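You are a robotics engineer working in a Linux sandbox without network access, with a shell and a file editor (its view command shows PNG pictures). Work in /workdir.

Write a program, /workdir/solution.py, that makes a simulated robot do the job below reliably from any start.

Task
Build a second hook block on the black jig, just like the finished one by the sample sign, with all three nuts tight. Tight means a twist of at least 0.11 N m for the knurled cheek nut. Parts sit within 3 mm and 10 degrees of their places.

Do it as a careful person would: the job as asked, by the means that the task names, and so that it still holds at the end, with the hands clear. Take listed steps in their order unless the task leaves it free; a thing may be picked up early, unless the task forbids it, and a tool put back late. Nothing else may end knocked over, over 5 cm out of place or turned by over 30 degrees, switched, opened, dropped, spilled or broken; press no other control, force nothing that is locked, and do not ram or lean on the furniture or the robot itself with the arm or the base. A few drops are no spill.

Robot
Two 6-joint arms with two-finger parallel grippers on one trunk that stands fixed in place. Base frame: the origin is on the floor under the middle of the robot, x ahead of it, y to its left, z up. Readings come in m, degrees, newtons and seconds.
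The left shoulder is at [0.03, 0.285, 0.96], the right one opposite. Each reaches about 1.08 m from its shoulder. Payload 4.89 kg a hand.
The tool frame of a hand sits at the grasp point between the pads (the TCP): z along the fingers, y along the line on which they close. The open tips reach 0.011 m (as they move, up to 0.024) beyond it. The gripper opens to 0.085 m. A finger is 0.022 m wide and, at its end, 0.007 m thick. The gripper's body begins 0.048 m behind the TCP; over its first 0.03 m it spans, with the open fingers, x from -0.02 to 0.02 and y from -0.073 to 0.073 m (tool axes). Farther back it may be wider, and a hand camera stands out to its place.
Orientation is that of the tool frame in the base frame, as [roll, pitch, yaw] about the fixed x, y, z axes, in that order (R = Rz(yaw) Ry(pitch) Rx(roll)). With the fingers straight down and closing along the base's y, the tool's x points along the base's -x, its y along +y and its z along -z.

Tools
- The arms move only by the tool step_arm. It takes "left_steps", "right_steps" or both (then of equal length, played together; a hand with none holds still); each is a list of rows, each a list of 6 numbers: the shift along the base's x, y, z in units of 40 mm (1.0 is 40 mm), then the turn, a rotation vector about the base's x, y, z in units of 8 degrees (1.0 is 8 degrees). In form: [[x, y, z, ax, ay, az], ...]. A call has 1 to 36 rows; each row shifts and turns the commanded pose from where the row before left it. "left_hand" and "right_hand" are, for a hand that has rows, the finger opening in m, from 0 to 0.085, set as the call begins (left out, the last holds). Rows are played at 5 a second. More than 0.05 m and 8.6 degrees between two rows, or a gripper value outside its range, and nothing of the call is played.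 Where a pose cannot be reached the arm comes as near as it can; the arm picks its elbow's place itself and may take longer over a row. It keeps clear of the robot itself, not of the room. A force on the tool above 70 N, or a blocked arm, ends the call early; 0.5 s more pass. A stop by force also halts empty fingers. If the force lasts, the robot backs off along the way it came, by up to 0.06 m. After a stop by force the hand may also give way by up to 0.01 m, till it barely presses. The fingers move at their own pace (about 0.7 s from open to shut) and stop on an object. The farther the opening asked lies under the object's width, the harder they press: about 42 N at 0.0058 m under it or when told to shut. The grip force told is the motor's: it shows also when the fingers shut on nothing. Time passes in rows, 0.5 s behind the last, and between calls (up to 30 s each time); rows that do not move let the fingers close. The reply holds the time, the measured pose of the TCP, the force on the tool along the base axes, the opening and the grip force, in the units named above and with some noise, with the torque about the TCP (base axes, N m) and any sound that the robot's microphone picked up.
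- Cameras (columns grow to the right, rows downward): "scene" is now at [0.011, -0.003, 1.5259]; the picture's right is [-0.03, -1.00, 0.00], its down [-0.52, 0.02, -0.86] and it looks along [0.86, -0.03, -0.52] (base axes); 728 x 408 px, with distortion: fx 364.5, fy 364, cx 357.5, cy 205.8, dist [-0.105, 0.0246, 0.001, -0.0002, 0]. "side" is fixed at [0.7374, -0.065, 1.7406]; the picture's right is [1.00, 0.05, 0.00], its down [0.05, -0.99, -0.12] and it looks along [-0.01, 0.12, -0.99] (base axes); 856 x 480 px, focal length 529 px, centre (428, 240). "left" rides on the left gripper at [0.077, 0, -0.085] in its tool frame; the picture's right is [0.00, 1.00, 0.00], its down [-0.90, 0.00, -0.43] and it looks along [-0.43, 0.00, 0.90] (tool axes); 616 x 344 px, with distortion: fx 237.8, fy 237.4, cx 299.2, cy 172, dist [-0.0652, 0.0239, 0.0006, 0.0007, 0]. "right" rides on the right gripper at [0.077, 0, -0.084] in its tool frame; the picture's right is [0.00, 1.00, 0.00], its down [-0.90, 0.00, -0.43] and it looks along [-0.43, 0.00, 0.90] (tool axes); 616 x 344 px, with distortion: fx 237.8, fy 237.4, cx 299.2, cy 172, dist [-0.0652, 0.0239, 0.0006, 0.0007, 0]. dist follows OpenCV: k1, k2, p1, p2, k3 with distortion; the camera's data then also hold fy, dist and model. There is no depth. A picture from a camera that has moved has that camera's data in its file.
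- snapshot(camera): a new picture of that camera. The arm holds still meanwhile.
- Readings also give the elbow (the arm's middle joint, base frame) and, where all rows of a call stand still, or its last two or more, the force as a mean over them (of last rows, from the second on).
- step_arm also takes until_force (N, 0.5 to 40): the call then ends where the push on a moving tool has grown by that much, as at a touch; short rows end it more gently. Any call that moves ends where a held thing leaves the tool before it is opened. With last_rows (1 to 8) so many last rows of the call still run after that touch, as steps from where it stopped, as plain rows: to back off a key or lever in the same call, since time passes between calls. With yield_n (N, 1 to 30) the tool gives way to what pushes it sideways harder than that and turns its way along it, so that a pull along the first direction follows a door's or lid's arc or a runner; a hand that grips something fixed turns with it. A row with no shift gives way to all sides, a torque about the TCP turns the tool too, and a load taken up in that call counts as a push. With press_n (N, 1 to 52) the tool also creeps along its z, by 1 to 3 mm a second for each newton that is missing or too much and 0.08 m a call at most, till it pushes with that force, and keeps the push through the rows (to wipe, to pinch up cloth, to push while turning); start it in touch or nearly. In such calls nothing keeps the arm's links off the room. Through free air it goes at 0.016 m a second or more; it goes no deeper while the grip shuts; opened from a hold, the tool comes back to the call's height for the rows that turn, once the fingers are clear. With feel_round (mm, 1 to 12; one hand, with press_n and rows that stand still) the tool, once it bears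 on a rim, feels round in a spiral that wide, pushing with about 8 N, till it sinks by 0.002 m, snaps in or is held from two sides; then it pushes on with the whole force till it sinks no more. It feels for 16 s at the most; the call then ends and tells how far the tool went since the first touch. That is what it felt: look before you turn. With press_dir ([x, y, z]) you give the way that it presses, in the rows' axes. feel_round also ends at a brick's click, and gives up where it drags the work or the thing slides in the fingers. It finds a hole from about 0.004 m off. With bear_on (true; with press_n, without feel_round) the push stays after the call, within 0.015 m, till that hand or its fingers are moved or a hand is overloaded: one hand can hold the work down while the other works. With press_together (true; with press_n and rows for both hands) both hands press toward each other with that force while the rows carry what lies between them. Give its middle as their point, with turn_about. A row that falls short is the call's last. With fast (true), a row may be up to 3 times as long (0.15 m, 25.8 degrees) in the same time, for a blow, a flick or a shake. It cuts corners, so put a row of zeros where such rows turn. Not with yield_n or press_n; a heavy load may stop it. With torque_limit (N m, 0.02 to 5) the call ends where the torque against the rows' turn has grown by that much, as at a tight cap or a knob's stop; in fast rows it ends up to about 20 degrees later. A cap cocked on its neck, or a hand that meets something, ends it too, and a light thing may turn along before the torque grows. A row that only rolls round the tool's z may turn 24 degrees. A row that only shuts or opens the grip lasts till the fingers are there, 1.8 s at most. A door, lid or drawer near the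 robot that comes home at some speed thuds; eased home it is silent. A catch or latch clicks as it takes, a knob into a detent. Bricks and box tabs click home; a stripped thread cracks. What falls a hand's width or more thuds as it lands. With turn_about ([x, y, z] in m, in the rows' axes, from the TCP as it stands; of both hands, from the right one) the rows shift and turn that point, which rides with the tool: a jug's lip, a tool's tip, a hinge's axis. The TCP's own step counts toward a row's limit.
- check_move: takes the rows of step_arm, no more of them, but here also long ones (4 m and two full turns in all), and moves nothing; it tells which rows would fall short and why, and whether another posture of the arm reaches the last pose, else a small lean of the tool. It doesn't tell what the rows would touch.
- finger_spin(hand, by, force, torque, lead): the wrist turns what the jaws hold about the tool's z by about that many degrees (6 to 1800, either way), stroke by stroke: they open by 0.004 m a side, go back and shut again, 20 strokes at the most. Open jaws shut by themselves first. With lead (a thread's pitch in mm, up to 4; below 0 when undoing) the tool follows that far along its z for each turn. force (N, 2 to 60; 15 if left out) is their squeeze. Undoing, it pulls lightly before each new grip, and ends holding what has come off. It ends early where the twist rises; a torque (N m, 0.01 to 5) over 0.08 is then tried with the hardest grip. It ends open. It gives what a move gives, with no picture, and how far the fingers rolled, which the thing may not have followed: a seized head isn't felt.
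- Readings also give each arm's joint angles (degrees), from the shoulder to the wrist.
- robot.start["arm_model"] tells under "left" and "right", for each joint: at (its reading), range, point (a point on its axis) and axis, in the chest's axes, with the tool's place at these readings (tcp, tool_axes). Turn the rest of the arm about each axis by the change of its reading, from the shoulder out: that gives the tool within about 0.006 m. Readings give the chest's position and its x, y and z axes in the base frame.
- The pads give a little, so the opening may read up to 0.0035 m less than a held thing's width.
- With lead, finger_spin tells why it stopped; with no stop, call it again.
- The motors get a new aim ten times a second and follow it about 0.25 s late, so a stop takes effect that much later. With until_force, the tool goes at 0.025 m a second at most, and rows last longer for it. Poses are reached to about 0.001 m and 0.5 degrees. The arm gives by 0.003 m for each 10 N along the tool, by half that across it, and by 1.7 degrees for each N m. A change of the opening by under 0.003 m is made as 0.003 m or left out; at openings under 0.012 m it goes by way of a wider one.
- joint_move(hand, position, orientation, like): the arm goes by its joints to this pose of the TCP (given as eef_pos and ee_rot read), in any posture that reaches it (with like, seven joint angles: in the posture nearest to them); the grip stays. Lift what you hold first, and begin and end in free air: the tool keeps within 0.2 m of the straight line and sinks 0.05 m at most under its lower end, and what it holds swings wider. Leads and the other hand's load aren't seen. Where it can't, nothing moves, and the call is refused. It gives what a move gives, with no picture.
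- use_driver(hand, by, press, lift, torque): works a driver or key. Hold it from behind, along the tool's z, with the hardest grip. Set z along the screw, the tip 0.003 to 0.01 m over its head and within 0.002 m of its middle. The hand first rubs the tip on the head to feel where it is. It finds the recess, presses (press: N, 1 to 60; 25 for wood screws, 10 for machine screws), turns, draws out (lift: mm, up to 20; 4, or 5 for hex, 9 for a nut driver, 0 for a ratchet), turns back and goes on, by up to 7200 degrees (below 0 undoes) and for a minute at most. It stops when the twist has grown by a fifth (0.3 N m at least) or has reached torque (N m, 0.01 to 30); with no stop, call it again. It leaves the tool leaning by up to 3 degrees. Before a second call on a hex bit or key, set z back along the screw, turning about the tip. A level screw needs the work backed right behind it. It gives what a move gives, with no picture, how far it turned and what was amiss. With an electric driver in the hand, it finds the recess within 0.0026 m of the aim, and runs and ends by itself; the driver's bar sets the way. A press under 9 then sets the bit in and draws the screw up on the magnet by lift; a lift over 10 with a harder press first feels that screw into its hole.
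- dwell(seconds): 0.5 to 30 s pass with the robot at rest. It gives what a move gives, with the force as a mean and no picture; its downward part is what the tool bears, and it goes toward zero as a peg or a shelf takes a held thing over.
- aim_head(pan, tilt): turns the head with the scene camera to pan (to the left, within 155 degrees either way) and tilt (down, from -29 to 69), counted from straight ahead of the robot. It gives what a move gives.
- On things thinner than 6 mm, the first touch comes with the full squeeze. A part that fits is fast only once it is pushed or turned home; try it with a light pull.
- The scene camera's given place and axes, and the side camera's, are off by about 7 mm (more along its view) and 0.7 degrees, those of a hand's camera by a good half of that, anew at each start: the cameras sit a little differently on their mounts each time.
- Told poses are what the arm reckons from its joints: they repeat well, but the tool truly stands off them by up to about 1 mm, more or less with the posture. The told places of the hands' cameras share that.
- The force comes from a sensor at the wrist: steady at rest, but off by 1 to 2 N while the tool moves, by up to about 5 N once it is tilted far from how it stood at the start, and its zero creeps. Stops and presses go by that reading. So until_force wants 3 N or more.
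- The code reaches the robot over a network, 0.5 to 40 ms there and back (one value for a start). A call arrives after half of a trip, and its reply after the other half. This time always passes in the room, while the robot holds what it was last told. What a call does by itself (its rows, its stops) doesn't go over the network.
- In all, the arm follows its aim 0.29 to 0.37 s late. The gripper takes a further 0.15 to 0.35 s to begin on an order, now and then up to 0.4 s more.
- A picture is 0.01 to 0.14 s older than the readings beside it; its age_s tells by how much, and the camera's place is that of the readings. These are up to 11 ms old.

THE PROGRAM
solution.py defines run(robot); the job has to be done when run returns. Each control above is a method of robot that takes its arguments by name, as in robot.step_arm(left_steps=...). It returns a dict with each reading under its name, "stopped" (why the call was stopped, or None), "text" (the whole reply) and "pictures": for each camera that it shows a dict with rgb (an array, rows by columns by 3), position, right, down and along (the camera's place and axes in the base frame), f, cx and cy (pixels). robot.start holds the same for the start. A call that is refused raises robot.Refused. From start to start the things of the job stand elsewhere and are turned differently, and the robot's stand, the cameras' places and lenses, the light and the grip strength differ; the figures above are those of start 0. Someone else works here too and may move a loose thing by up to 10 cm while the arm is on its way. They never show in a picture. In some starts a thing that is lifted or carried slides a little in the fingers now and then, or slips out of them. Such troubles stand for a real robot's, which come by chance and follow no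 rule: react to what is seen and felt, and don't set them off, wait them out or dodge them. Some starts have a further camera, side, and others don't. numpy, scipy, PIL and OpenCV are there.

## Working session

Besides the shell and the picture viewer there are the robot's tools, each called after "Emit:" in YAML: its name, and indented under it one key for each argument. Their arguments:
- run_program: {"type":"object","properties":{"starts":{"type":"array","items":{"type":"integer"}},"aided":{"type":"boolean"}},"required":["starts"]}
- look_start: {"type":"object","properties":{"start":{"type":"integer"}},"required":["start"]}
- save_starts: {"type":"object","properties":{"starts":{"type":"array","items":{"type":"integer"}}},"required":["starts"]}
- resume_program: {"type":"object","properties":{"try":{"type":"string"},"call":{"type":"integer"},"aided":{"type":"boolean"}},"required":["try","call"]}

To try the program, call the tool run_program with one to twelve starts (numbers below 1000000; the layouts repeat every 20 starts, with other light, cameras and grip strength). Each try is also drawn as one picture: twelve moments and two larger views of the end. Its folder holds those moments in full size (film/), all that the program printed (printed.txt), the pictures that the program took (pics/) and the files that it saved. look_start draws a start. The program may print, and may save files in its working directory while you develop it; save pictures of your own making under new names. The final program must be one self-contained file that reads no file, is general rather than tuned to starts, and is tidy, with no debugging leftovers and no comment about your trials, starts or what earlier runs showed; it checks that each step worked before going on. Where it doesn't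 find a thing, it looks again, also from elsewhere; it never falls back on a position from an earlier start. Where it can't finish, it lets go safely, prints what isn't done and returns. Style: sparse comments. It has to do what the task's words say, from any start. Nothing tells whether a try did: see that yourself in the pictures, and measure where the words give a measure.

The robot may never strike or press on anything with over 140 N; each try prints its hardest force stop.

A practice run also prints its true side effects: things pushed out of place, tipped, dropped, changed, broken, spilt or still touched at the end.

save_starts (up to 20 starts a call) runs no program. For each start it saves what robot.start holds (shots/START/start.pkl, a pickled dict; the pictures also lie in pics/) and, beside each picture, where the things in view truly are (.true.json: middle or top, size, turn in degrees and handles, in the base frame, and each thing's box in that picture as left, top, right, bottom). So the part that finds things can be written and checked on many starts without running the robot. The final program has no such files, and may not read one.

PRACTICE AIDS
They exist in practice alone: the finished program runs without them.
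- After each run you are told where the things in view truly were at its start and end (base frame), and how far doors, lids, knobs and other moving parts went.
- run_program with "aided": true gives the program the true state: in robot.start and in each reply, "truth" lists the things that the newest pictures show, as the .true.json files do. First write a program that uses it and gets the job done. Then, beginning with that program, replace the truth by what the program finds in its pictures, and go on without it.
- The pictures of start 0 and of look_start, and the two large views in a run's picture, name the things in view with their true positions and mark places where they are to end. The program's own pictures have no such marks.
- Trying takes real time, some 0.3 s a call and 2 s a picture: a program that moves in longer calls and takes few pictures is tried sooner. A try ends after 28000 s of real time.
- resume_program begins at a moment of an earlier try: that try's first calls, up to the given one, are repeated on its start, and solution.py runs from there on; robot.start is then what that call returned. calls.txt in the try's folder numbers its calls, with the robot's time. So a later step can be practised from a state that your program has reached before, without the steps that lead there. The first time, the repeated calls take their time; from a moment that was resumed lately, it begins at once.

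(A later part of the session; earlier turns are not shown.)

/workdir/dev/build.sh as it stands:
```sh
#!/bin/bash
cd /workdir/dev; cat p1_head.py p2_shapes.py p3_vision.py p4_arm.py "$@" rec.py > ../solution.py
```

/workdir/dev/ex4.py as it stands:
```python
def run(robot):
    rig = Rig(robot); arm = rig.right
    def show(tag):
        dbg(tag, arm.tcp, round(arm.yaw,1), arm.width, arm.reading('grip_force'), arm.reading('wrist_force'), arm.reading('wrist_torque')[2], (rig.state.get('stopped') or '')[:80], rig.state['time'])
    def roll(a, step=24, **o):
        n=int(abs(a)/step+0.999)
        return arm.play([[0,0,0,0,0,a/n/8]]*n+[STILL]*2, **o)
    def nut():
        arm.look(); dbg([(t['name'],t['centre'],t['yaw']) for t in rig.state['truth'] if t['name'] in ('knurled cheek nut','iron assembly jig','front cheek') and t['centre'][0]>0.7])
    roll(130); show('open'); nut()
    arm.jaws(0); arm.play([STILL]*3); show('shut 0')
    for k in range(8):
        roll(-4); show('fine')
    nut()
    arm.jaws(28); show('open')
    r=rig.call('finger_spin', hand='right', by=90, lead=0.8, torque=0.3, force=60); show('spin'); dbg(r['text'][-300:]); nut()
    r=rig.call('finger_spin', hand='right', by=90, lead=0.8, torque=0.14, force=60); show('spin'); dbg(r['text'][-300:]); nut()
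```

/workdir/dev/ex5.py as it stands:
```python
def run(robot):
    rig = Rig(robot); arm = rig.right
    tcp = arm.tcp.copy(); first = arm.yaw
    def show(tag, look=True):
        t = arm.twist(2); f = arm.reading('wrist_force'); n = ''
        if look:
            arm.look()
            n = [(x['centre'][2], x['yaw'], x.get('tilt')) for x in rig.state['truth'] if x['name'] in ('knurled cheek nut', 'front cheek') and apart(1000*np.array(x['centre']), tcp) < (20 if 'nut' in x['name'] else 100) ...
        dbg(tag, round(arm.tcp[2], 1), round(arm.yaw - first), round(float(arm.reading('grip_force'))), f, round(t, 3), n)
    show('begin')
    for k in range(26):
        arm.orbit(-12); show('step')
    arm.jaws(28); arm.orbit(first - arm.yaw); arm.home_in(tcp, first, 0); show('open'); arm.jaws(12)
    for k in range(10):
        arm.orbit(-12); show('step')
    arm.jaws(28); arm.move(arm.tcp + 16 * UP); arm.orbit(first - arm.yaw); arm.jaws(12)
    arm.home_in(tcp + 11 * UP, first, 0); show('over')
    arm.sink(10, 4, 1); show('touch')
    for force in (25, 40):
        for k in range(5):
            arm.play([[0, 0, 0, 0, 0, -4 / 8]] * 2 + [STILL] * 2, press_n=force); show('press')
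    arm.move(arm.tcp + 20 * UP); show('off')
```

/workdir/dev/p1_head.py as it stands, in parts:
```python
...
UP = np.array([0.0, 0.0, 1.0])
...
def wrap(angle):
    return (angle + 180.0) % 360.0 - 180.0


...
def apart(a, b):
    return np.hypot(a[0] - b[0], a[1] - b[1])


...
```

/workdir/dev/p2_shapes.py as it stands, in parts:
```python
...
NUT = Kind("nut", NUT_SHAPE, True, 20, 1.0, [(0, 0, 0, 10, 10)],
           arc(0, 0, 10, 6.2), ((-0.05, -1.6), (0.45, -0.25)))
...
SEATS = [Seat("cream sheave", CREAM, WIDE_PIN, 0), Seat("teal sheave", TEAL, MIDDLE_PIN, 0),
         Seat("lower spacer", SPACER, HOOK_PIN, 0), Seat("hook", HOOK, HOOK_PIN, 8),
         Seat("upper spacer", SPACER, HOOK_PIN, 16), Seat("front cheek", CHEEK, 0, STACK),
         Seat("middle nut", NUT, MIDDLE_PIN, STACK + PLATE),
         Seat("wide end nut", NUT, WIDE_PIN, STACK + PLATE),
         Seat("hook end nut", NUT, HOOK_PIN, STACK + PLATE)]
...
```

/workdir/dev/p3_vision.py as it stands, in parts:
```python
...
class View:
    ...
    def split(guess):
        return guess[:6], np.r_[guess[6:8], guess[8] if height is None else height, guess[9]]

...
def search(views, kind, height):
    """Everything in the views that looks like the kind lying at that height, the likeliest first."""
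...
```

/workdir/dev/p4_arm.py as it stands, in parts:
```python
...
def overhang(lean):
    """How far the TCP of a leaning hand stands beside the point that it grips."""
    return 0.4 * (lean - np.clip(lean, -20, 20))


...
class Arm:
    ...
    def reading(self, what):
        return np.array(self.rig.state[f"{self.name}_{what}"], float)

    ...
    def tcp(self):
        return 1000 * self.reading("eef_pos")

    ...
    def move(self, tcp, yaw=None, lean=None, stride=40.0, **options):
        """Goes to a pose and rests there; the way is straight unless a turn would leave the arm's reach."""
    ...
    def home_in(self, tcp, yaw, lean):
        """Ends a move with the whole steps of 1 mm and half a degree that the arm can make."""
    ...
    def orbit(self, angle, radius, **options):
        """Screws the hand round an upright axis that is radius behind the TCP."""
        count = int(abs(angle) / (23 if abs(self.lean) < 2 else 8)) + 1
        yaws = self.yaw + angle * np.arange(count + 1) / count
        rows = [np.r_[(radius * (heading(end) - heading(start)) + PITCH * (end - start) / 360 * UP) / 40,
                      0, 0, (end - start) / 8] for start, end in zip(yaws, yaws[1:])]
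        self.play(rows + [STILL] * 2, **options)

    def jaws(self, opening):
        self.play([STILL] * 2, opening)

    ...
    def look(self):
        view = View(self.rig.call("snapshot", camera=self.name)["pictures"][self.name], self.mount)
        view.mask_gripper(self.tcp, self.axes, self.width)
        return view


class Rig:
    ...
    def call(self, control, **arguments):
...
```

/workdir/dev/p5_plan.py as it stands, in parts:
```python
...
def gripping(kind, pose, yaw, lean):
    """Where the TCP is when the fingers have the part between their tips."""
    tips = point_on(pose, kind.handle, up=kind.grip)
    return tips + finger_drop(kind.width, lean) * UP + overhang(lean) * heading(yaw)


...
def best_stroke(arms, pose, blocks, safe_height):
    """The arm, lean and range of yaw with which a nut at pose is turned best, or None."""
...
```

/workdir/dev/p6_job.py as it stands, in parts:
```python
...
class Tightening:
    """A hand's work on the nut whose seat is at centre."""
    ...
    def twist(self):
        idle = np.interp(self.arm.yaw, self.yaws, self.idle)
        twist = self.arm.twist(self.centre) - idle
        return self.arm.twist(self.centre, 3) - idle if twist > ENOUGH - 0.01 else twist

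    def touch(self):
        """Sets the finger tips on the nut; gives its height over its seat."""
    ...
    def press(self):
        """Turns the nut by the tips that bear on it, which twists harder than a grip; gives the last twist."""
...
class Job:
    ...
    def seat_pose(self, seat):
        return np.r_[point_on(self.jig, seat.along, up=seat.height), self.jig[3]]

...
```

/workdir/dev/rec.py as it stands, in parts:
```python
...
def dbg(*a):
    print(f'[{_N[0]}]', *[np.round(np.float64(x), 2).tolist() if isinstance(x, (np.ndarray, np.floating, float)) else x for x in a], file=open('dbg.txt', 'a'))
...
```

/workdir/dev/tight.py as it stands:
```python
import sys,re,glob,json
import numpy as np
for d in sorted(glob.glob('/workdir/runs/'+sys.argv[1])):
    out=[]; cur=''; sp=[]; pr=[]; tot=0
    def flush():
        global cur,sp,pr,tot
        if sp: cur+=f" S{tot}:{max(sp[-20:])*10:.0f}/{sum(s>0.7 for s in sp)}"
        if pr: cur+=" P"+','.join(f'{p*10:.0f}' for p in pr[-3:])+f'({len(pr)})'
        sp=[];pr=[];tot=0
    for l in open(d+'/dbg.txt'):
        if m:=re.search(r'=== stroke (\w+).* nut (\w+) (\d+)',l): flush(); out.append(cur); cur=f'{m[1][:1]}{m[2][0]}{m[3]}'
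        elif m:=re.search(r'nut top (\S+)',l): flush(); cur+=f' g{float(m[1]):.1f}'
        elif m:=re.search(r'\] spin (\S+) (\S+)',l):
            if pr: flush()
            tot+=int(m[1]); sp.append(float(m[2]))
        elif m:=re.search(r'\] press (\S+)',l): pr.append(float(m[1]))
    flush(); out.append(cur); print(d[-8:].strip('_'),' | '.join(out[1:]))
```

```bash
cd /workdir; python3 dev/tight.py '025*' | cut -c1-330; grep -h "sunk" runs/025_start10[0235]/dbg.txt | awk '{printf "%s ", $3} END{print ""}' | cut -c1-400
```

```text
start100 mr0 g5.4 S2161:18/4 g0.7 P21,21,4(6) S17:18/2 | wr5 g5.2 S2187:16/8 g0.4 P18,20,22(6) | hr0 g4.5 S2332:11/20 g-0.2 P18,1,17(7) | mr0 g0.4 P7,16,13(9) S22:20/3 | wr5 g0.5 P17,20,21(5)
start101 mr20 g5.1 S2185:16/5 g0.3 P1,3,2(8) S47:25/7
start102 ml0 g5.5 S2190:20/7 g0.7 P14,18,13(8) S42:18/7 | wl0 g5.6 S2163:17/4 g0.8 P18,21,23(6) | hr0 g4.7 S1976:16/14 g0.3 P18,18,3(5) S27:16/4 | ml0 g0.8 P5,2,24(7) | wl0 g0.6 P-2(1) S32:17/5
start103 mr0 g5.3 S2191:19/10 g0.6 P11,4,8(5) S47:20/8 | wr0 g5.4 S2211:17/14 g0.6 P-1,1,18(4) | hr0 g4.4 S2289:11/20 g-0.4 P20,20,24(6) | mr0 g0.4 P14,19,22(5) | wr0 g0.3 P-1,7,15(7) S17:19/2
start105 ml0 g5.6 S2188:17/9 g0.9 P14,16,21(5) | wl0 g5.5 S2168:19/5 g0.6 P17,18,22(4) | hr0 g4.5 S2272:11/20 g-0.3 P19,20,24(6) | ml0 g0.9 P21,21,26(7) | wl0 g0.6 P2,20,25(9)
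start107 
start109 ml0 g5.5 S2185:18/9 g0.7 P12,19,2(5) S42:17/7 | wl0 g5.5 S2224:18/15 g0.6 P9,7(2) S32:18/5 | hl0 g4.5 S2327:11/20 g-0.4 P20,2,1(9) S217:12/20 g-0.1 P16,8,-3(4) S132:12/20 g-0.2 P17,20,24(7) | ml0 g0.4 P4,-6,26(9) | wl0 g0.5 P3,2,24(8)
start110 ml0 g5.3 S2170:20/6 g0.5 P20,20,22(8) | wl0 g5.2 S2188:20/7 g0.6 P18,18,23(7) | hl0 g4.5 S2292:11/20 g-0.3 P20,20,24(7) | ml0 g0.7 P12,18,22(5) | wl0 g0.6 P18,20,22(7)
start111 ml0 g5.1 S2202:18/11 g0.6 P8,12,11(6) S12:17/1 | wl0 g5.5 S2203:19/12 g0.7 P12,15,13(8) S17:16/2 | hl0 g4.7 S2168:10/20 g0.1 P11,14,5(7) S112:11/20 g-0.1 P14,15,17(8) | ml0 g0.7 P12,13,14(9) S17:16/2 | wl0 g0.5 P12,11,12(9) S102:17/17
start112 ml0 g5.6 S2163:21/4 g0.7 P16,18,23(8) | wl0 g5.7 S2169:22/5 g0.8 P19,18,19(9) | hl0 g4.8 S2272:14/20 g-0.2 P13,16,23(5) | ml0 g0.8 P13,19,23(4) | wl0 g0.9 P18,16,24(4)
start113 ml0 g5.6 S2224:17/11 g0.9 P19,19,23(7) | wl0 g5.7 S2204:18/12 g0.7 P19,7,4(8) S62:19/11 | hl0 g4.9 S2020:14/20 g0.5 P19,-2,22(7) | ml0 g0.8 P14,16,22(6) | wl0 g0.8 P19,1,24(8)
start121 mr20 g5.5 S2165:22/2 g0.5 P-2,-8,-7(9) S27:18/3 | wl20 g5.1 S2171:20/4 g0.6 P9,4,7(6) S12:25/1 | hr15 g4.5 S2265:16/20 g-0.4 P16,11,24(8) | mr20 g0.2 P6,11,6(5) S12:22/1 | wl20 g0.3 P7,7,4(6) S12:24/1
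-0.1 0.0 -0.0 -0.1 -0.0 0.3 5.3 5.4 4.8 -0.3 0.1 0.1 0.2 0.4 0.7 5.6 9.0 5.6 8.6 4.8 0.01 -0.2 -0.0 0.2 -0.3 -0.0 5.4 5.6 4.4 -0.2 1.5 0.0 -0.1 -0.1 0.69 4.4 5.8 4.6 
```

```bash
cd /workdir; python3 - <<'E'
import re
for d in ('025_start103','025_start110'):
    cur=None; rows={}
    for l in open(f'runs/{d}/dbg.txt'):
        if m:=re.search(r'=== stroke (\w+)',l): cur=m[1]+str(len(rows)); rows[cur]=[]
        elif m:=re.search(r'\] spin (\S+) (\S+) (\S+) (\S+) (\[.*?\]) (\[.*?\])',l): rows[cur].append((int(m[1]),float(m[2]),float(m[3]),float(m[4]),m[5],m[6]))
    for k in list(rows)[:3:2]:
        r=rows[k]; print(d,k,' '.join(f'{a}:{b*10:.0f}' for a,b,*_ in r[-42:])); print('   ',r[-3][2:],r[-1][2:])
E
grep -n "def \|truth" dev/ex4.py dev/ex5.py | cut -c1-160; ls runs | head -20 | tr '\n' ' '
```

```text
025_start103 middle0 12:3 12:2 12:4 12:2 12:3 12:1 12:-0 12:-0 12:-3 12:-1 12:0 12:-0 12:1 12:1 12:0 12:-2 12:-1 12:-1 12:-1 12:0 12:-0 12:1 12:1 12:-0 12:8 5:9 5:8 5:8 5:13 5:12 5:10 5:10 5:14 5:19 12:8 5:9 5:10 5:15 5:14 5:13 5:15 5:20
    (19.9, 23.4, '[-1.6, -2.7, 1.4]', '[0.17, -0.73, 0.34]') (19.5, 23.5, '[-1.8, -2.7, 1.2]', '[-0.23, -0.53, 0.34]')
025_start103 hook2 12:0 12:2 12:5 12:5 12:2 12:3 12:3 12:2 12:4 12:5 12:3 12:4 12:3 12:5 12:4 12:5 12:8 5:9 5:5 5:8 5:8 5:8 5:7 5:9 5:8 5:9 5:10 5:11 5:6 5:5 5:5 10:9 5:11 5:9 5:9 5:8 5:11 5:11 5:0 5:8 5:8 5:10
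    (19.5, 24.1, '[-1.4, -2.7, 1.2]', '[-0.28, -0.04, -0.46]') (19.9, 23.8, '[-1.7, -2.7, 1.1]', '[-0.28, -0.04, -0.56]')
025_start110 middle0 320:1 125:0 12:1 12:1 12:-2 12:1 12:1 12:3 12:1 12:2 12:-0 12:2 12:3 12:2 12:0 12:2 12:1 12:1 12:-0 12:-2 12:-1 12:-1 12:-1 12:-2 12:-1 12:-3 12:-1 12:-2 12:1 12:-0 12:-0 12:1 12:1 12:1 12:-0 12:2 12:10 5:12 5:10 5:13 5:12 5:20
    (19.6, 26.7, '[0.8, -1.6, 0.0]', '[0.35, -1.18, -0.29]') (19.6, 26.4, '[0.5, -0.3, -0.3]', '[0.55, -1.08, -0.29]')
025_start110 hook2 12:1 12:-0 12:-1 12:-3 12:1 12:1 12:2 12:2 12:2 12:3 12:2 12:4 12:3 12:4 12:4 12:5 12:4 12:7 5:7 5:7 5:2 5:11 5:6 5:8 5:8 5:8 5:7 5:8 5:10 5:10 5:9 5:8 5:6 5:6 5:9 5:10 5:9 5:7 5:10 5:9 5:11 5:9
    (19.9, 26.0, '[0.8, -0.7, 0.2]', '[-0.54, 0.08, -0.59]') (19.9, 25.6, '[0.1, -1.0, 0.1]', '[-0.54, 0.28, -0.39]')
dev/ex4.py:1:def run(robot):
dev/ex4.py:3:    def show(tag):
dev/ex4.py:5:    def roll(a, step=24, **o):
dev/ex4.py:8:    def nut():
dev/ex4.py:9:        arm.look(); dbg([(t['name'],t['centre'],t['yaw']) for t in rig.state['truth'] if t['name'] in ('knurled cheek nut','iron assembly jig','fro
dev/ex5.py:1:def run(robot):
dev/ex5.py:4:    def show(tag, look=True):
dev/ex5.py:8:            n = [(x['centre'][2], x['yaw'], x.get('tilt')) for x in rig.state['truth'] if x['name'] in ('knurled cheek nut', 'front cheek') and apa
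002_start2 003_start2 004_start2 005_start2 006_start2 007_start2 008_start2 009_start2 010_start2 011_start13 011_start18 011_start3 011_start30 011_start4 011_start5 011_start7 011_start9 012_start3 013_start3 014_start3 
```

```bash
cd /workdir; python3 - <<'E'
import re,glob
for d in sorted(glob.glob('runs/01[5-9]_*')+glob.glob('runs/02[5-9]_*')):
    out=[];cur=None;last=None
    for l in open(d+'/dbg.txt'):
        if m:=re.search(r'=== plan (\w+ \w+)',l):
            if cur and last: out.append(f'{cur[:1]}{last}')
            cur=m[1] if re.match('front|middle|wide|hook end|cream|teal|upper',m[1]) else None; last=None
        elif m:=re.search(r'\] sunk (\S+)',l): last=f'{float(m[1]):.1f}'
    if cur and last: out.append(f'{cur[:1]}{last}')
    if any(o[0]=='m' for o in out): print(d[5:],' '.join(out))
E
```

```text
015_start20 c0.0 t-0.1 u0.0 f0.6 m5.2 h4.9
015_start26 c0.2 t-0.1 u-0.1 f0.4 m5.5 h4.6
015_start28 c-0.1 t0.1 u-0.0 f0.4 m5.3 h4.7
015_start31 c-0.3 t1.3 u-0.2 f0.1 m5.7 h4.6
015_start32 c0.2 t3.9 t-0.1 u-0.3 f0.5 m5.3
016_start40 c0.0 t0.1 u-0.2 f0.4 m5.7 h4.6 w5.9
016_start42 c-0.1 t-0.2 u-0.1 f0.6 m5.3 h4.5 w5.2
016_start43 c0.1 t0.0 u1.2 f0.2 m5.7 h4.6 w5.4
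016_start44 c0.2 t0.1 u0.1 f0.3 m5.3 h4.8
016_start47 c0.2 t-0.1 u-0.1 f0.4 m5.7 h4.6 w5.4
016_start53 c-0.1 t-0.1 u0.1 f0.4 m5.5 h4.6 w5.4
016_start58 c0.0 t-0.1 u0.1 f0.9 m5.5 h4.8 w5.3
019_start60 c-0.3 t-0.2 u0.0 f0.4 m5.7 w5.2
019_start61 c0.2 t0.1 u-0.1 f0.0 m5.6
019_start64 c-0.1 t0.1 u0.2 f0.4 m5.5 w5.7 h4.9
019_start66 c-0.3 t-0.2 u0.2 f0.1 m5.4 w5.6 h4.7
019_start68 c-0.2 t-0.2 u1.2 f12.8 f0.6 m5.1 w5.4
019_start74 c0.1 t0.2 u-0.1 f0.4 m5.5 w5.6 h4.8
019_start75 c-0.2 t0.0 u-0.2 f0.6 m5.3 w5.3 h4.9
019_start77 c-0.1 t0.1 u0.0 f1.2 m5.4 w5.3 h5.1
019_start79 c0.0 t0.1 u0.1 f0.1 m5.7 w5.6 h5.0
019_start80 c-0.1 t-0.1 u-0.5 f0.4 m5.3 w5.6 h4.7
019_start81 c0.5 t-0.1 u0.2 f0.7 m6.1
025_start100 c-0.1 t0.0 u-0.0 f0.3 m5.3 w5.4 h4.8
025_start101 c0.1 t0.1 f0.6 m5.3
025_start102 c-0.3 t0.1 u0.4 f0.7 m5.6 w5.6 h4.8
025_start103 c0.0 t-0.2 u-0.3 f-0.0 m5.4 w5.6 h4.4
025_start105 c-0.2 t1.5 u-0.1 f0.7 m4.4 w5.8 h4.6
025_start109 c0.0 t0.0 u-0.0 f0.5 m5.4 w5.6 h4.5
025_start110 c-0.2 t0.0 u-0.0 f0.4 m5.3 w5.7 h-1.0
025_start111 c0.3 t-0.0 u-0.1 f0.6 m5.5 w5.3 h4.6
025_start112 c-0.1 t0.1 u0.2 f0.6 m5.3 w5.5 h4.6
025_start113 c-0.2 t0.1 u-0.1 f0.4 m5.6 w5.2 h4.8
025_start121 c-0.1 t-0.0 u0.4 f0.5 m5.5 w5.3 h4.7
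029_start13 c0.0 t1.5 u-0.2 f0.5 m5.0 w5.0 h4.8
029_start18 c0.1 t-0.2 u-0.2 f0.3 m5.1 w5.1 h4.8
029_start6 c-0.0 t0.1 u-0.1 f0.5 m5.1 w5.0 h5.0
```

```bash
cd /workdir; for p in '015*' '016*' '019*'; do python3 dev/tight.py "$p"; done | grep " g" | sed 's/ P[-0-9,]*([0-9]*)//g' | cut -c1-150; for s in 204 207 211 213 236 247 253 216; do f=$(ls -d runs/03[23]_start$s); echo -n "$s: "; wc -l < $f/calls.txt; done | tr '\n' ' '
```

```text
start60 mr0 g5.5 g0.7 | mr0 g0.7 | mr0 g0.6 | mr0 g0.7 | wr5 g5.5 g0.5 | wr5 g0.4 | wr5 g0.7 | wr5 g0.5 | wr5 g0.6 | wr5 g0.7 | wr5 g0.5
start61 mr20 g4.8 g1.5 | mr20 g1.4 | mr20 g1.2 | mr20 g0.7 | mr20 g0.8 | mr20 g0.7
start64 ml0 g5.5 g0.8 | wl0 g5.5 g0.6 | hr0 g4.7 g0.5 | ml0 g0.5 | wl0 g0.4 | wl0 g0.4 | wl0 g0.3 | wl0 g0.5 | wl0 g0.1
start66 mr0 g5.4 g0.5 | mr0 g0.5 | wl0 g5.3 g0.7 | hr0 g4.5 g-0.2 | mr0 g0.3 | wl0 g0.7
start68 mr0 g5.4 g0.6 | mr0 g0.5 | wl0 g5.4 g0.3 | wl0 g0.3 | wl0 g0.3 | wl0 g0.3 | wl0 g0.3 | wl0 g0.3 | wl0 g0.4
start74 ml0 g5.3 g0.6 | ml0 g0.4 | ml0 g0.5 | ml0 g0.6 | wl0 g5.2 g0.5 | hl0 g4.6 g-0.4 | hl0 g-0.4 | ml0 g0.6 | ml0 g0.3 | ml0 g0.5 | ml0 g0.3 | ml0 
start75 ml0 g5.0 g0.1 | ml0 g0.0 | wl0 g5.0 g0.0 | hl0 g4.3 g0.1 | ml0 g-0.1 | ml0 g0.1 | ml0 g0.0 | wl0 g-0.1 | wl0 g0.0 | wl0 g0.0 | wl0 g0.0
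start77 ml0 g5.7 g1.0 | ml0 g0.8 | ml0 g0.9 | ml0 g0.8 | wl0 g5.7 g0.4 | hl0 g4.9 g0.6 | ml0 g0.7 | wl0 g0.6 | wl0 g0.4
start79 ml0 g5.7 g0.7 | wl0 g5.5 g0.4 | hl0 g4.8 g0.5 | ml0 g0.4 | wl0 g0.6
start80 mr0 g5.3 g0.7 | mr0 g0.6 | wr5 g5.3 g0.4 | hr0 g4.7 g-0.3 | mr0 g0.7 | wr5 g0.4
start81 mr20 g5.4 g0.5 | mr20 g0.6 | mr20 g0.3 | mr20 g0.6 | mr20 g0.4 | mr20 g0.4 | mr20 g0.5
204: 819 207: 760 211: 792 213: 1187 236: 925 247: 713 253: 862 216: 886 
```

```bash
cd /workdir; python3 - <<'E'
for s in ('033_start213','032_start207'):
    L=[l.split() for l in open(f'runs/{s}/calls.txt') if l[0].isdigit()]
    sn=[int(l[0]) for l in L if l[-1]=='snapshot']
    print(s,[(a,b) for a,b in zip(sn,sn[1:]) if b-a>30])
E
cd dev; cat > exprof.py <<'E'
SPIN = True
def _build(self):
    self.rig.call('snapshot', camera='scene')
    arm = self.active = min(self.rig.arms, key=lambda a: a.tcp[2])
    arm.look(); T = self.rig.state['truth']
    cheek = [t for t in T if t['name'] == 'front cheek'][0]
    self.jig = np.r_[1000 * np.array(cheek['centre'][:2]), 776.0, cheek['yaw'] % 360]
    self.done = list(SEATS[:7])
    for a in self.rig.arms: a.bench = 760.0
    pose = self.seat_pose(SEATS[6])
    blocks = [b for b in self.blocks() if apart(b, pose) > 1 or b[5] > 12]
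    stroke = best_stroke([arm], pose, blocks, self.safe_height)
    _, lean, first, last = stroke
    def state():
        arm.look()
        N = [t for t in self.rig.state['truth'] if 'cheek nut' in t['name'] and apart(1000 * np.array(t['centre']), pose) < 10]
        if not N:
            self.rig.call('snapshot', camera='scene'); N = [t for t in self.rig.state['truth'] if 'cheek nut' in t['name'] and apart(1000 * np.array(t['centre']), pose) < 10]
        return N[0] if N else None
    nut = state(); y0 = nut['yaw']; print(arm.name, lean, first, last, nut['centre'], y0)
    def delta():
        n = state(); return f"{wrap(n['yaw'] - y0 + 90) - 90:.0f}" if n else '?'
    centre = np.r_[1000 * np.array(nut['centre'][:2]), pose[2]]
    work = Tightening(stroke, centre)
    print('gap', round(work.touch(), 2), delta())
    radius = overhang(lean); tcp = gripping(NUT, np.r_[centre, 0], first, lean) + 1.2 * UP
    def turn(total, step, show):
        out = []
        arm.move(tcp + 20 * UP, first, lean, opening=28); arm.move(tcp, first, lean, stride=4, until_force=5)
        while total > 0.5:
            arm.orbit(first - arm.yaw, radius); arm.home_in(tcp, first, lean); arm.jaws(12)
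            while total > 0.5 and arm.yaw > last + 4:
                s = min(step, total, arm.yaw - last); arm.orbit(-s, radius); total -= s
                out.append(f'{delta()}:{100 * work.twist():.0f}')
            out.append(f'|{arm.reading("grip_force"):.0f}N'); arm.jaws(28)
        arm.move(arm.tcp + 20 * UP); print(' '.join(out))
    turn(2080, 400, 0); turn(330, 10, 1)
    tw = work.twist; out = []
    work.twist = lambda: (v := tw(), out.append(f'{100 * v:.0f}'))[0]
    for _ in range(4):
        g = work.touch(); work.press(); print('gap', round(g, 2), 'press', ' '.join(out), '->', delta()); out.clear()
Job.build = _build
E
./build.sh p5_plan.py p6_job.py exprof.py
```

```text
033_start213 [(236, 491), (509, 732), (764, 1020), (1020, 1100), (1100, 1186)]
032_start207 [(218, 358), (378, 506), (568, 695), (695, 727), (727, 759)]
```

Emit:
resume_program:
  try: "033_start213"
  call: 236
  aided: true

```text
start 213: the program ran to its end; ended at 729 s after 219 calls; force stops 0; side effects: none; picture: runs/036_start213/film.png
truly, at the start (base frame, m): small cream sheave middle [0.853, 0.217, 0.772], turned -10.0 degrees; large teal sheave middle [0.807, 0.295, 0.772], turned -26.0 degrees; hook spacer middle [0.715, 0.191, 0.764], turned -117.0 degrees; red hook middle [0.67, 0.399, 0.764], turned -44.0 degrees; hook spacer middle [0.755, 0.159, 0.764], turned 13.0 degrees; front cheek middle [0.743, 0.048, 0.77], turned -93.0 degrees; knurled cheek nut middle [0.684, 0.118, 0.765], turned -36.0 degrees; knurled cheek nut middle [0.751, -0.05, 0.765], turned 12.0 degrees; knurled cheek nut middle [0.689, -0.175, 0.765], turned 96.0 degrees; finished hook block middle [0.805, -0.159, 0.779], turned -90.0 degrees; cheek rest middle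 [0.743, 0.044, 0.764], turned -93.0 degrees
truly, at the end (base frame, m): small cream sheave middle [0.831, 0.132, 0.788], turned -41.0 degrees; large teal sheave middle [0.83, 0.086, 0.788], turned -87.0 degrees; hook spacer middle [0.83, 0.033, 0.78], turned -119.0 degrees; red hook middle [0.83, 0.012, 0.787], turned -89.0 degrees; hook spacer middle [0.829, 0.032, 0.796], turned -61.0 degrees; front cheek middle [0.831, 0.085, 0.801], turned -91.0 degrees; knurled cheek nut middle [0.83, 0.087, 0.808], turned -36.0 degrees; knurled cheek nut middle [0.751, -0.05, 0.765], turned 12.0 degrees; knurled cheek nut middle [0.689, -0.175, 0.765], turned 96.0 degrees
truly, parts that move: zero button slides from 0 (shut) to 3 (open) mm: -0 at the start, -0 to -0 on the way, -0 at the end; tachometer spindle turns from 0 (shut) to 360 (open) degrees: -0 at the start, -0 to -0 on the way, -0 at the end; kitchen scale tare button slides from 0 (shut) to 2 (open) mm: -0 at the start, -0 to -0 on the way, -0 at the end; electric motor reversing lever turns from 0 (shut) to 28 (open) degrees: 0 at the start, 0 to 0 on the way, 0 at the end; tachometer pointer turns from 0 (shut) to 270 (open) degrees: 0 at the start, 0 to 0 on the way, 0 at the end
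left 0 325.6872941505996 5.687294150599598 [0.831, 0.085, 0.812] -36.0
gap 5.48 0
41:-2 |25N 81:-0 |25N -239:3 |24N -198:1 |25N -158:-1 |24N -118:2 |25N 82:3 |25N
72:0 62:-1 52:0 42:1 32:1 22:7 13:8 6:13 6:8 4:15 -1:12 -1:8 -1:11 -1:8 -1:13 -1:8 -1:5 -1:12 -1:8 -1:11 -1:5 -1:9 -1:9 -1:11 -1:11 -1:7 -1:11 -1:7 -1:15 -1:8 -1:12 -1:6 |25N -1:5 |25N
gap 0.86 press 0 2 3 3 8 8 10 11 -> 0
gap 0.8 press 6 0 -2 3 7 11 12 -> 0
gap 0.78 press 3 6 8 6 11 11 13 15 -> 0
gap 0.9 press 2 6 7 6 9 10 11 10 -> 0
The hook block is built: 
cpu 1.6
```

```bash
cd /workdir; cp dev/old/final_a.py solution.py
```

```text
(no output)
```

```bash
cd /workdir/dev; cat > exlog.py <<'E'
SPIN = True
def _wrap(name):
    f = getattr(Tightening, name)
    def g(self, *a):
        r = f(self, *a)
        self.arm.look(); T = self.arm.rig.state['truth']
        N = sorted((t for t in T if 'cheek nut' in t['name'] and t['centre'][2] > 0.8), key=lambda t: t['centre'][1])
        dbg('STATE', name, round(float(r), 2), [(round(1000 * t['centre'][1]), round(1000 * t['centre'][2]), int(t['yaw'])) for t in N],
            [(t['name'][:5], round(1000 * t['centre'][2]), t.get('tilt')) for t in T if t['name'] in ('front cheek', 'red hook')], self.arm.rig.state.get('sound', ''))
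        return r
    setattr(Tightening, name, g)
for _n in ('touch', 'spin', 'press'): _wrap(_n)
E
./build.sh p5_plan.py p6_job.py exlog.py; python3 -c "import ast;ast.parse(open('../solution.py').read())"
```

```text
(no output)
```

Emit:
run_program:
  starts: [207,211,213,236,247]
  aided: true

```text
start 207: the program ran to its end; ended at 1216 s after 691 calls; force stops 0; side effects: none; picture: runs/037_start207/film.png
truly, at the start (base frame, m): small cream sheave middle [0.87, 0.385, 0.772], turned 70.0 degrees; large teal sheave middle [0.847, 0.224, 0.772], turned 28.0 degrees; hook spacer middle [0.883, 0.325, 0.764], turned -146.0 degrees; red hook middle [0.734, 0.299, 0.764], turned 140.0 degrees; hook spacer middle [0.828, 0.308, 0.764], turned -156.0 degrees; front cheek middle [0.638, 0.234, 0.77], turned -131.0 degrees; knurled cheek nut middle [0.638, 0.152, 0.765], turned -165.0 degrees; knurled cheek nut middle [0.589, 0.078, 0.765], turned -81.0 degrees; knurled cheek nut middle [0.408, -0.031, 0.765], turned 170.0 degrees; finished hook block middle [0.528, -0.045, 0.779], turned -135.0 degrees; sample sign middle [0.58, -0.092, 0.773], turned -135.0 degrees; broken mainspring middle [0.674, -0.077, 0.764], turned -135.0 degrees; cheek rest middle [0.635, 0.231, 0.764], turned -131.0 degrees; kitchen scale tare button middle [0.561, -0.194, 0.779], slid to -0.0 (shut 0.0, open 0.002); pinned back cheek middle [0.717, 0.109, 0.793], turned -135.0 degrees; zero button middle [0.782, -0.067, 0.783], slid to -0.0 (shut 0.0, open 0.003)
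truly, at the end (base frame, m): small cream sheave middle [0.752, 0.143, 0.788], turned 69.0 degrees; large teal sheave middle [0.719, 0.111, 0.788], turned 27.0 degrees; hook spacer middle [0.681, 0.074, 0.78], turned -148.0 degrees; red hook middle [0.665, 0.059, 0.788], turned -137.0 degrees; hook spacer middle [0.68, 0.074, 0.796], turned -130.0 degrees; front cheek middle [0.718, 0.11, 0.801], turned -136.0 degrees; knurled cheek nut middle [0.719, 0.111, 0.808], turned -166.0 degrees; knurled cheek nut middle [0.752, 0.143, 0.808], turned -82.0 degrees; knurled cheek nut middle [0.68, 0.073, 0.807], turned 116.0 degrees; kitchen scale tare button middle [0.561, -0.194, 0.779], slid to -0.0 (shut 0.0, open 0.002); cheek rest middle [0.635, 0.231, 0.764], turned -131.0 degrees; kitchen scale middle [0.661, -0.216, 0.769], turned -135.0 degrees; sample sign middle [0.58, -0.092, 0.773], turned -135.0 degrees; finished hook block middle [0.528, -0.045, 0.779], turned -135.0 degrees
truly, parts that move: kitchen scale tare button slides from 0 (shut) to 2 (open) mm: -0 at the start, -0 to -0 on the way, -0 at the end; zero button slides from 0 (shut) to 3 (open) mm: -0 at the start, -0 to -0 on the way, -0 at the end; tachometer spindle turns from 0 (shut) to 360 (open) degrees: -0 at the start, -0 to -0 on the way, -0 at the end; tachometer pointer turns from 0 (shut) to 270 (open) degrees: 0 at the start, 0 to 0 on the way, 0 at the end; smooth black clockwork motor winding square turns from 0 (shut) to -360 (open) degrees: 0 at the start, 0 to 0 on the way, 0 at the end; electric motor reversing lever turns from 0 (shut) to 28 (open) degrees: 0 at the start, 0 to 0 on the way, 0 at the end; smooth black motor brake lever turns from 0 (shut) to -22 (open) degrees: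 0 at the start, 0 to 0 on the way, 0 at the end
The hook block is built: hook end nut at 0.24 N m, middle nut at 0.21 N m, wide end nut at 0.22 N m
cpu 47.1

start 211: the program ran to its end; ended at 1278 s after 751 calls; force stops 0; side effects: none; picture: runs/037_start211/film.png
truly, at the start (base frame, m): small cream sheave middle [0.636, 0.174, 0.772], turned 120.0 degrees; large teal sheave middle [0.781, 0.098, 0.772], turned 2.0 degrees; hook spacer middle [0.601, 0.04, 0.764], turned 40.0 degrees; red hook middle [0.746, 0.253, 0.764], turned -15.0 degrees; hook spacer middle [0.895, 0.23, 0.764], turned 80.0 degrees; front cheek middle [0.688, 0.135, 0.77], turned -130.0 degrees; knurled cheek nut middle [0.571, 0.076, 0.765], turned 142.0 degrees; knurled cheek nut middle [0.492, -0.009, 0.765], turned 48.0 degrees; knurled cheek nut middle [0.529, 0.097, 0.765], turned 137.0 degrees; finished hook block middle [0.492, -0.151, 0.779], turned -135.0 degrees; sample sign middle [0.545, -0.198, 0.773], turned -135.0 degrees; broken mainspring middle [0.639, -0.183, 0.764], turned -135.0 degrees; cheek rest middle [0.686, 0.132, 0.764], turned -130.0 degrees; kitchen scale tare button middle [0.526, -0.3, 0.779], slid to -0.0 (shut 0.0, open 0.002); pinned back cheek middle [0.682, 0.003, 0.793], turned -135.0 degrees; zero button middle [0.746, -0.173, 0.783], slid to -0.0 (shut 0.0, open 0.003)
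truly, at the end (base frame, m): small cream sheave middle [0.716, 0.037, 0.788], turned 119.0 degrees; large teal sheave middle [0.683, 0.005, 0.788], turned 31.0 degrees; hook spacer middle [0.645, -0.033, 0.78], turned 40.0 degrees; red hook middle [0.63, -0.048, 0.788], turned -135.0 degrees; hook spacer middle [0.645, -0.033, 0.796], turned 123.0 degrees; front cheek middle [0.682, 0.004, 0.801], turned -136.0 degrees; knurled cheek nut middle [0.716, 0.037, 0.808], turned 141.0 degrees; knurled cheek nut middle [0.683, 0.005, 0.807], turned -56.0 degrees; knurled cheek nut middle [0.645, -0.033, 0.807], turned 86.0 degrees; kitchen scale tare button middle [0.526, -0.3, 0.779], slid to -0.0 (shut 0.0, open 0.002); kitchen scale middle [0.626, -0.322, 0.769], turned -135.0 degrees; sample sign middle [0.545, -0.198, 0.773], turned -135.0 degrees; finished hook block middle [0.492, -0.151, 0.779], turned -135.0 degrees; broken mainspring middle [0.639, -0.183, 0.764], turned -135.0 degrees; cheek rest middle [0.686, 0.132, 0.764], turned -130.0 degrees; zero button middle [0.746, -0.173, 0.783], slid to -0.0 (shut 0.0, open 0.003)
truly, parts that move: kitchen scale tare button slides from 0 (shut) to 2 (open) mm: -0 at the start, -0 to -0 on the way, -0 at the end; zero button slides from 0 (shut) to 3 (open) mm: -0 at the start, -0 to -0 on the way, -0 at the end; tachometer spindle turns from 0 (shut) to 360 (open) degrees: -0 at the start, -0 to -0 on the way, -0 at the end; tachometer pointer turns from 0 (shut) to 270 (open) degrees: 0 at the start, 0 to 0 on the way, 0 at the end; smooth black clockwork motor winding square turns from 0 (shut) to -360 (open) degrees: 0 at the start, 0 to 0 on the way, 0 at the end; electric motor reversing lever turns from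 0 (shut) to 28 (open) degrees: 0 at the start, 0 to 0 on the way, 0 at the end
The hook block is built: hook end nut at 0.24 N m, middle nut at 0.24 N m, wide end nut at 0.23 N m
cpu 46.3

start 213: the program ran to its end; ended at 2862 s after 1912 calls; force stops 0; side effects: none; picture: runs/037_start213/film.png
truly, at the start (base frame, m): small cream sheave middle [0.853, 0.217, 0.772], turned -10.0 degrees; large teal sheave middle [0.807, 0.295, 0.772], turned -26.0 degrees; hook spacer middle [0.715, 0.191, 0.764], turned -117.0 degrees; red hook middle [0.67, 0.399, 0.764], turned -44.0 degrees; hook spacer middle [0.755, 0.159, 0.764], turned 13.0 degrees; front cheek middle [0.743, 0.048, 0.77], turned -93.0 degrees; knurled cheek nut middle [0.684, 0.118, 0.765], turned -36.0 degrees; knurled cheek nut middle [0.751, -0.05, 0.765], turned 12.0 degrees; knurled cheek nut middle [0.689, -0.175, 0.765], turned 96.0 degrees; finished hook block middle [0.805, -0.159, 0.779], turned -90.0 degrees; cheek rest middle [0.743, 0.044, 0.764], turned -93.0 degrees
truly, at the end (base frame, m): small cream sheave middle [0.83, 0.131, 0.788], turned -43.0 degrees; large teal sheave middle [0.83, 0.085, 0.788], turned -89.0 degrees; hook spacer middle [0.83, 0.031, 0.78], turned -119.0 degrees; red hook middle [0.829, 0.01, 0.788], turned -91.0 degrees; hook spacer middle [0.829, 0.031, 0.796], turned -68.0 degrees; front cheek middle [0.83, 0.083, 0.801], turned -90.0 degrees; knurled cheek nut middle [0.83, 0.085, 0.808], turned -37.0 degrees; knurled cheek nut middle [0.83, 0.131, 0.808], turned 12.0 degrees; knurled cheek nut middle [0.829, 0.031, 0.807], turned 83.0 degrees
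truly, parts that move: zero button slides from 0 (shut) to 3 (open) mm: -0 at the start, -0 to -0 on the way, -0 at the end; tachometer spindle turns from 0 (shut) to 360 (open) degrees: -0 at the start, -0 to -0 on the way, -0 at the end; tachometer pointer turns from 0 (shut) to 270 (open) degrees: 0 at the start, 0 to 0 on the way, 0 at the end; kitchen scale tare button slides from 0 (shut) to 2 (open) mm: -0 at the start, -0 to -0 on the way, -0 at the end; electric motor reversing lever turns from 0 (shut) to 28 (open) degrees: 0 at the start, 0 to 0 on the way, 0 at the end
Trying again: the hook end nut does not get tight
Trying again: the hook end nut does not get tight
Trying again: the hook end nut does not get tight
Trying again: the hook end nut does not get tight
The hook block is built: hook end nut at 0.14 N m, middle nut at 0.15 N m, wide end nut at 0.19 N m
cpu 56.7

start 236: the program ran to its end; ended at 1597 s after 1028 calls; force stops 0; side effects: none; picture: runs/037_start236/film.png
truly, at the start (base frame, m): small cream sheave middle [0.88, 0.007, 0.772], turned 48.0 degrees; large teal sheave middle [0.95, 0.09, 0.772], turned -82.0 degrees; hook spacer middle [0.626, -0.043, 0.764], turned -3.0 degrees; red hook middle [0.828, 0.188, 0.764], turned 51.0 degrees; hook spacer middle [0.832, 0.1, 0.764], turned 176.0 degrees; front cheek middle [0.69, 0.03, 0.77], turned -119.0 degrees; knurled cheek nut middle [0.612, -0.1, 0.765], turned 54.0 degrees; knurled cheek nut middle [0.579, -0.07, 0.765], turned -146.0 degrees; knurled cheek nut middle [0.523, -0.132, 0.765], turned -35.0 degrees; cheek rest middle [0.688, 0.026, 0.764], turned -119.0 degrees; kitchen scale tare button middle [0.597, -0.37, 0.779], slid to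 -0.0 (shut 0.0, open 0.002); sample sign middle [0.615, -0.269, 0.773], turned -135.0 degrees; kitchen scale middle [0.697, -0.392, 0.769], turned -135.0 degrees; finished hook block middle [0.563, -0.222, 0.779], turned -135.0 degrees; broken mainspring middle [0.709, -0.254, 0.764], turned -135.0 degrees; pinned back cheek middle [0.752, -0.068, 0.793], turned -135.0 degrees
truly, at the end (base frame, m): small cream sheave middle [0.787, -0.034, 0.788], turned 61.0 degrees; large teal sheave middle [0.754, -0.066, 0.788], turned -53.0 degrees; hook spacer middle [0.715, -0.103, 0.78], turned -2.0 degrees; red hook middle [0.7, -0.118, 0.788], turned -137.0 degrees; hook spacer middle [0.715, -0.103, 0.796], turned -142.0 degrees; front cheek middle [0.753, -0.067, 0.801], turned -136.0 degrees; knurled cheek nut middle [0.715, -0.104, 0.807], turned 8.0 degrees; knurled cheek nut middle [0.787, -0.034, 0.808], turned -146.0 degrees; knurled cheek nut middle [0.754, -0.066, 0.808], turned -37.0 degrees; kitchen scale tare button middle [0.597, -0.37, 0.779], slid to -0.0 (shut 0.0, open 0.002); finished hook block middle [0.563, -0.222, 0.779], turned -135.0 degrees; sample sign middle [0.615, -0.269, 0.773], turned -135.0 degrees; kitchen scale middle [0.697, -0.392, 0.769], turned -135.0 degrees; broken mainspring middle [0.709, -0.254, 0.764], turned -135.0 degrees
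truly, parts that move: kitchen scale tare button slides from 0 (shut) to 2 (open) mm: -0 at the start, -0 to -0 on the way, -0 at the end; zero button slides from 0 (shut) to 3 (open) mm: -0 at the start, -0 to -0 on the way, -0 at the end; tachometer spindle turns from 0 (shut) to 360 (open) degrees: -0 at the start, -0 to -0 on the way, -0 at the end; tachometer pointer turns from 0 (shut) to 270 (open) degrees: 0 at the start, 0 to 0 on the way, 0 at the end; smooth black clockwork motor winding square turns from 0 (shut) to -360 (open) degrees: 0 at the start, 0 to 0 on the way, 0 at the end
Trying again: the cream sheave is not where it was seen
The hook block is built: hook end nut at 0.22 N m, middle nut at 0.26 N m, wide end nut at 0.14 N m
cpu 66.9

start 247: the program ran to its end; ended at 1214 s after 751 calls; force stops 0; side effects: none; picture: runs/037_start247/film.png
truly, at the start (base frame, m): small cream sheave middle [0.87, 0.385, 0.772], turned 70.0 degrees; large teal sheave middle [0.846, 0.225, 0.772], turned 28.0 degrees; hook spacer middle [0.883, 0.326, 0.764], turned -146.0 degrees; red hook middle [0.734, 0.299, 0.764], turned 140.0 degrees; hook spacer middle [0.828, 0.308, 0.764], turned -156.0 degrees; front cheek middle [0.638, 0.234, 0.77], turned -131.0 degrees; knurled cheek nut middle [0.638, 0.152, 0.765], turned -165.0 degrees; knurled cheek nut middle [0.589, 0.078, 0.765], turned -81.0 degrees; knurled cheek nut middle [0.408, -0.031, 0.765], turned 170.0 degrees; sample sign middle [0.58, -0.092, 0.773], turned -135.0 degrees; kitchen scale tare button middle [0.561, -0.194, 0.779], slid to -0.0 (shut 0.0, open 0.002); finished hook block middle [0.528, -0.045, 0.779], turned -135.0 degrees; broken mainspring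 middle [0.674, -0.077, 0.764], turned -135.0 degrees; kitchen scale middle [0.661, -0.216, 0.769], turned -135.0 degrees; zero button middle [0.782, -0.067, 0.783], slid to -0.0 (shut 0.0, open 0.003); cheek rest middle [0.635, 0.231, 0.764], turned -131.0 degrees
truly, at the end (base frame, m): small cream sheave middle [0.752, 0.143, 0.788], turned 69.0 degrees; large teal sheave middle [0.719, 0.111, 0.788], turned 57.0 degrees; hook spacer middle [0.68, 0.073, 0.78], turned -147.0 degrees; red hook middle [0.665, 0.059, 0.788], turned -136.0 degrees; hook spacer middle [0.68, 0.074, 0.796], turned -130.0 degrees; front cheek middle [0.717, 0.11, 0.801], turned -136.0 degrees; knurled cheek nut middle [0.719, 0.111, 0.808], turned -166.0 degrees; knurled cheek nut middle [0.752, 0.143, 0.808], turned -81.0 degrees; knurled cheek nut middle [0.68, 0.073, 0.807], turned 113.0 degrees; kitchen scale tare button middle [0.561, -0.194, 0.779], slid to -0.0 (shut 0.0, open 0.002); cheek rest middle [0.635, 0.231, 0.764], turned -131.0 degrees; kitchen scale middle [0.661, -0.216, 0.769], turned -135.0 degrees; sample sign middle [0.58, -0.092, 0.773], turned -135.0 degrees; finished hook block middle [0.528, -0.045, 0.779], turned -135.0 degrees
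truly, parts that move: kitchen scale tare button slides from 0 (shut) to 2 (open) mm: -0 at the start, -0 to -0 on the way, -0 at the end; zero button slides from 0 (shut) to 3 (open) mm: -0 at the start, -0 to -0 on the way, -0 at the end; tachometer spindle turns from 0 (shut) to 360 (open) degrees: -0 at the start, -0 to -0 on the way, -0 at the end; tachometer pointer turns from 0 (shut) to 270 (open) degrees: 0 at the start, 0 to 0 on the way, 0 at the end; smooth black clockwork motor winding square turns from 0 (shut) to -360 (open) degrees: 0 at the start, 0 to 0 on the way, 0 at the end; electric motor reversing lever turns from 0 (shut) to 28 (open) degrees: 0 at the start, 0 to 0 on the way, 0 at the end
Trying again: the teal sheave is not where it was seen
The hook block is built: hook end nut at 0.23 N m, middle nut at 0.22 N m, wide end nut at 0.21 N m
cpu 64.3
```

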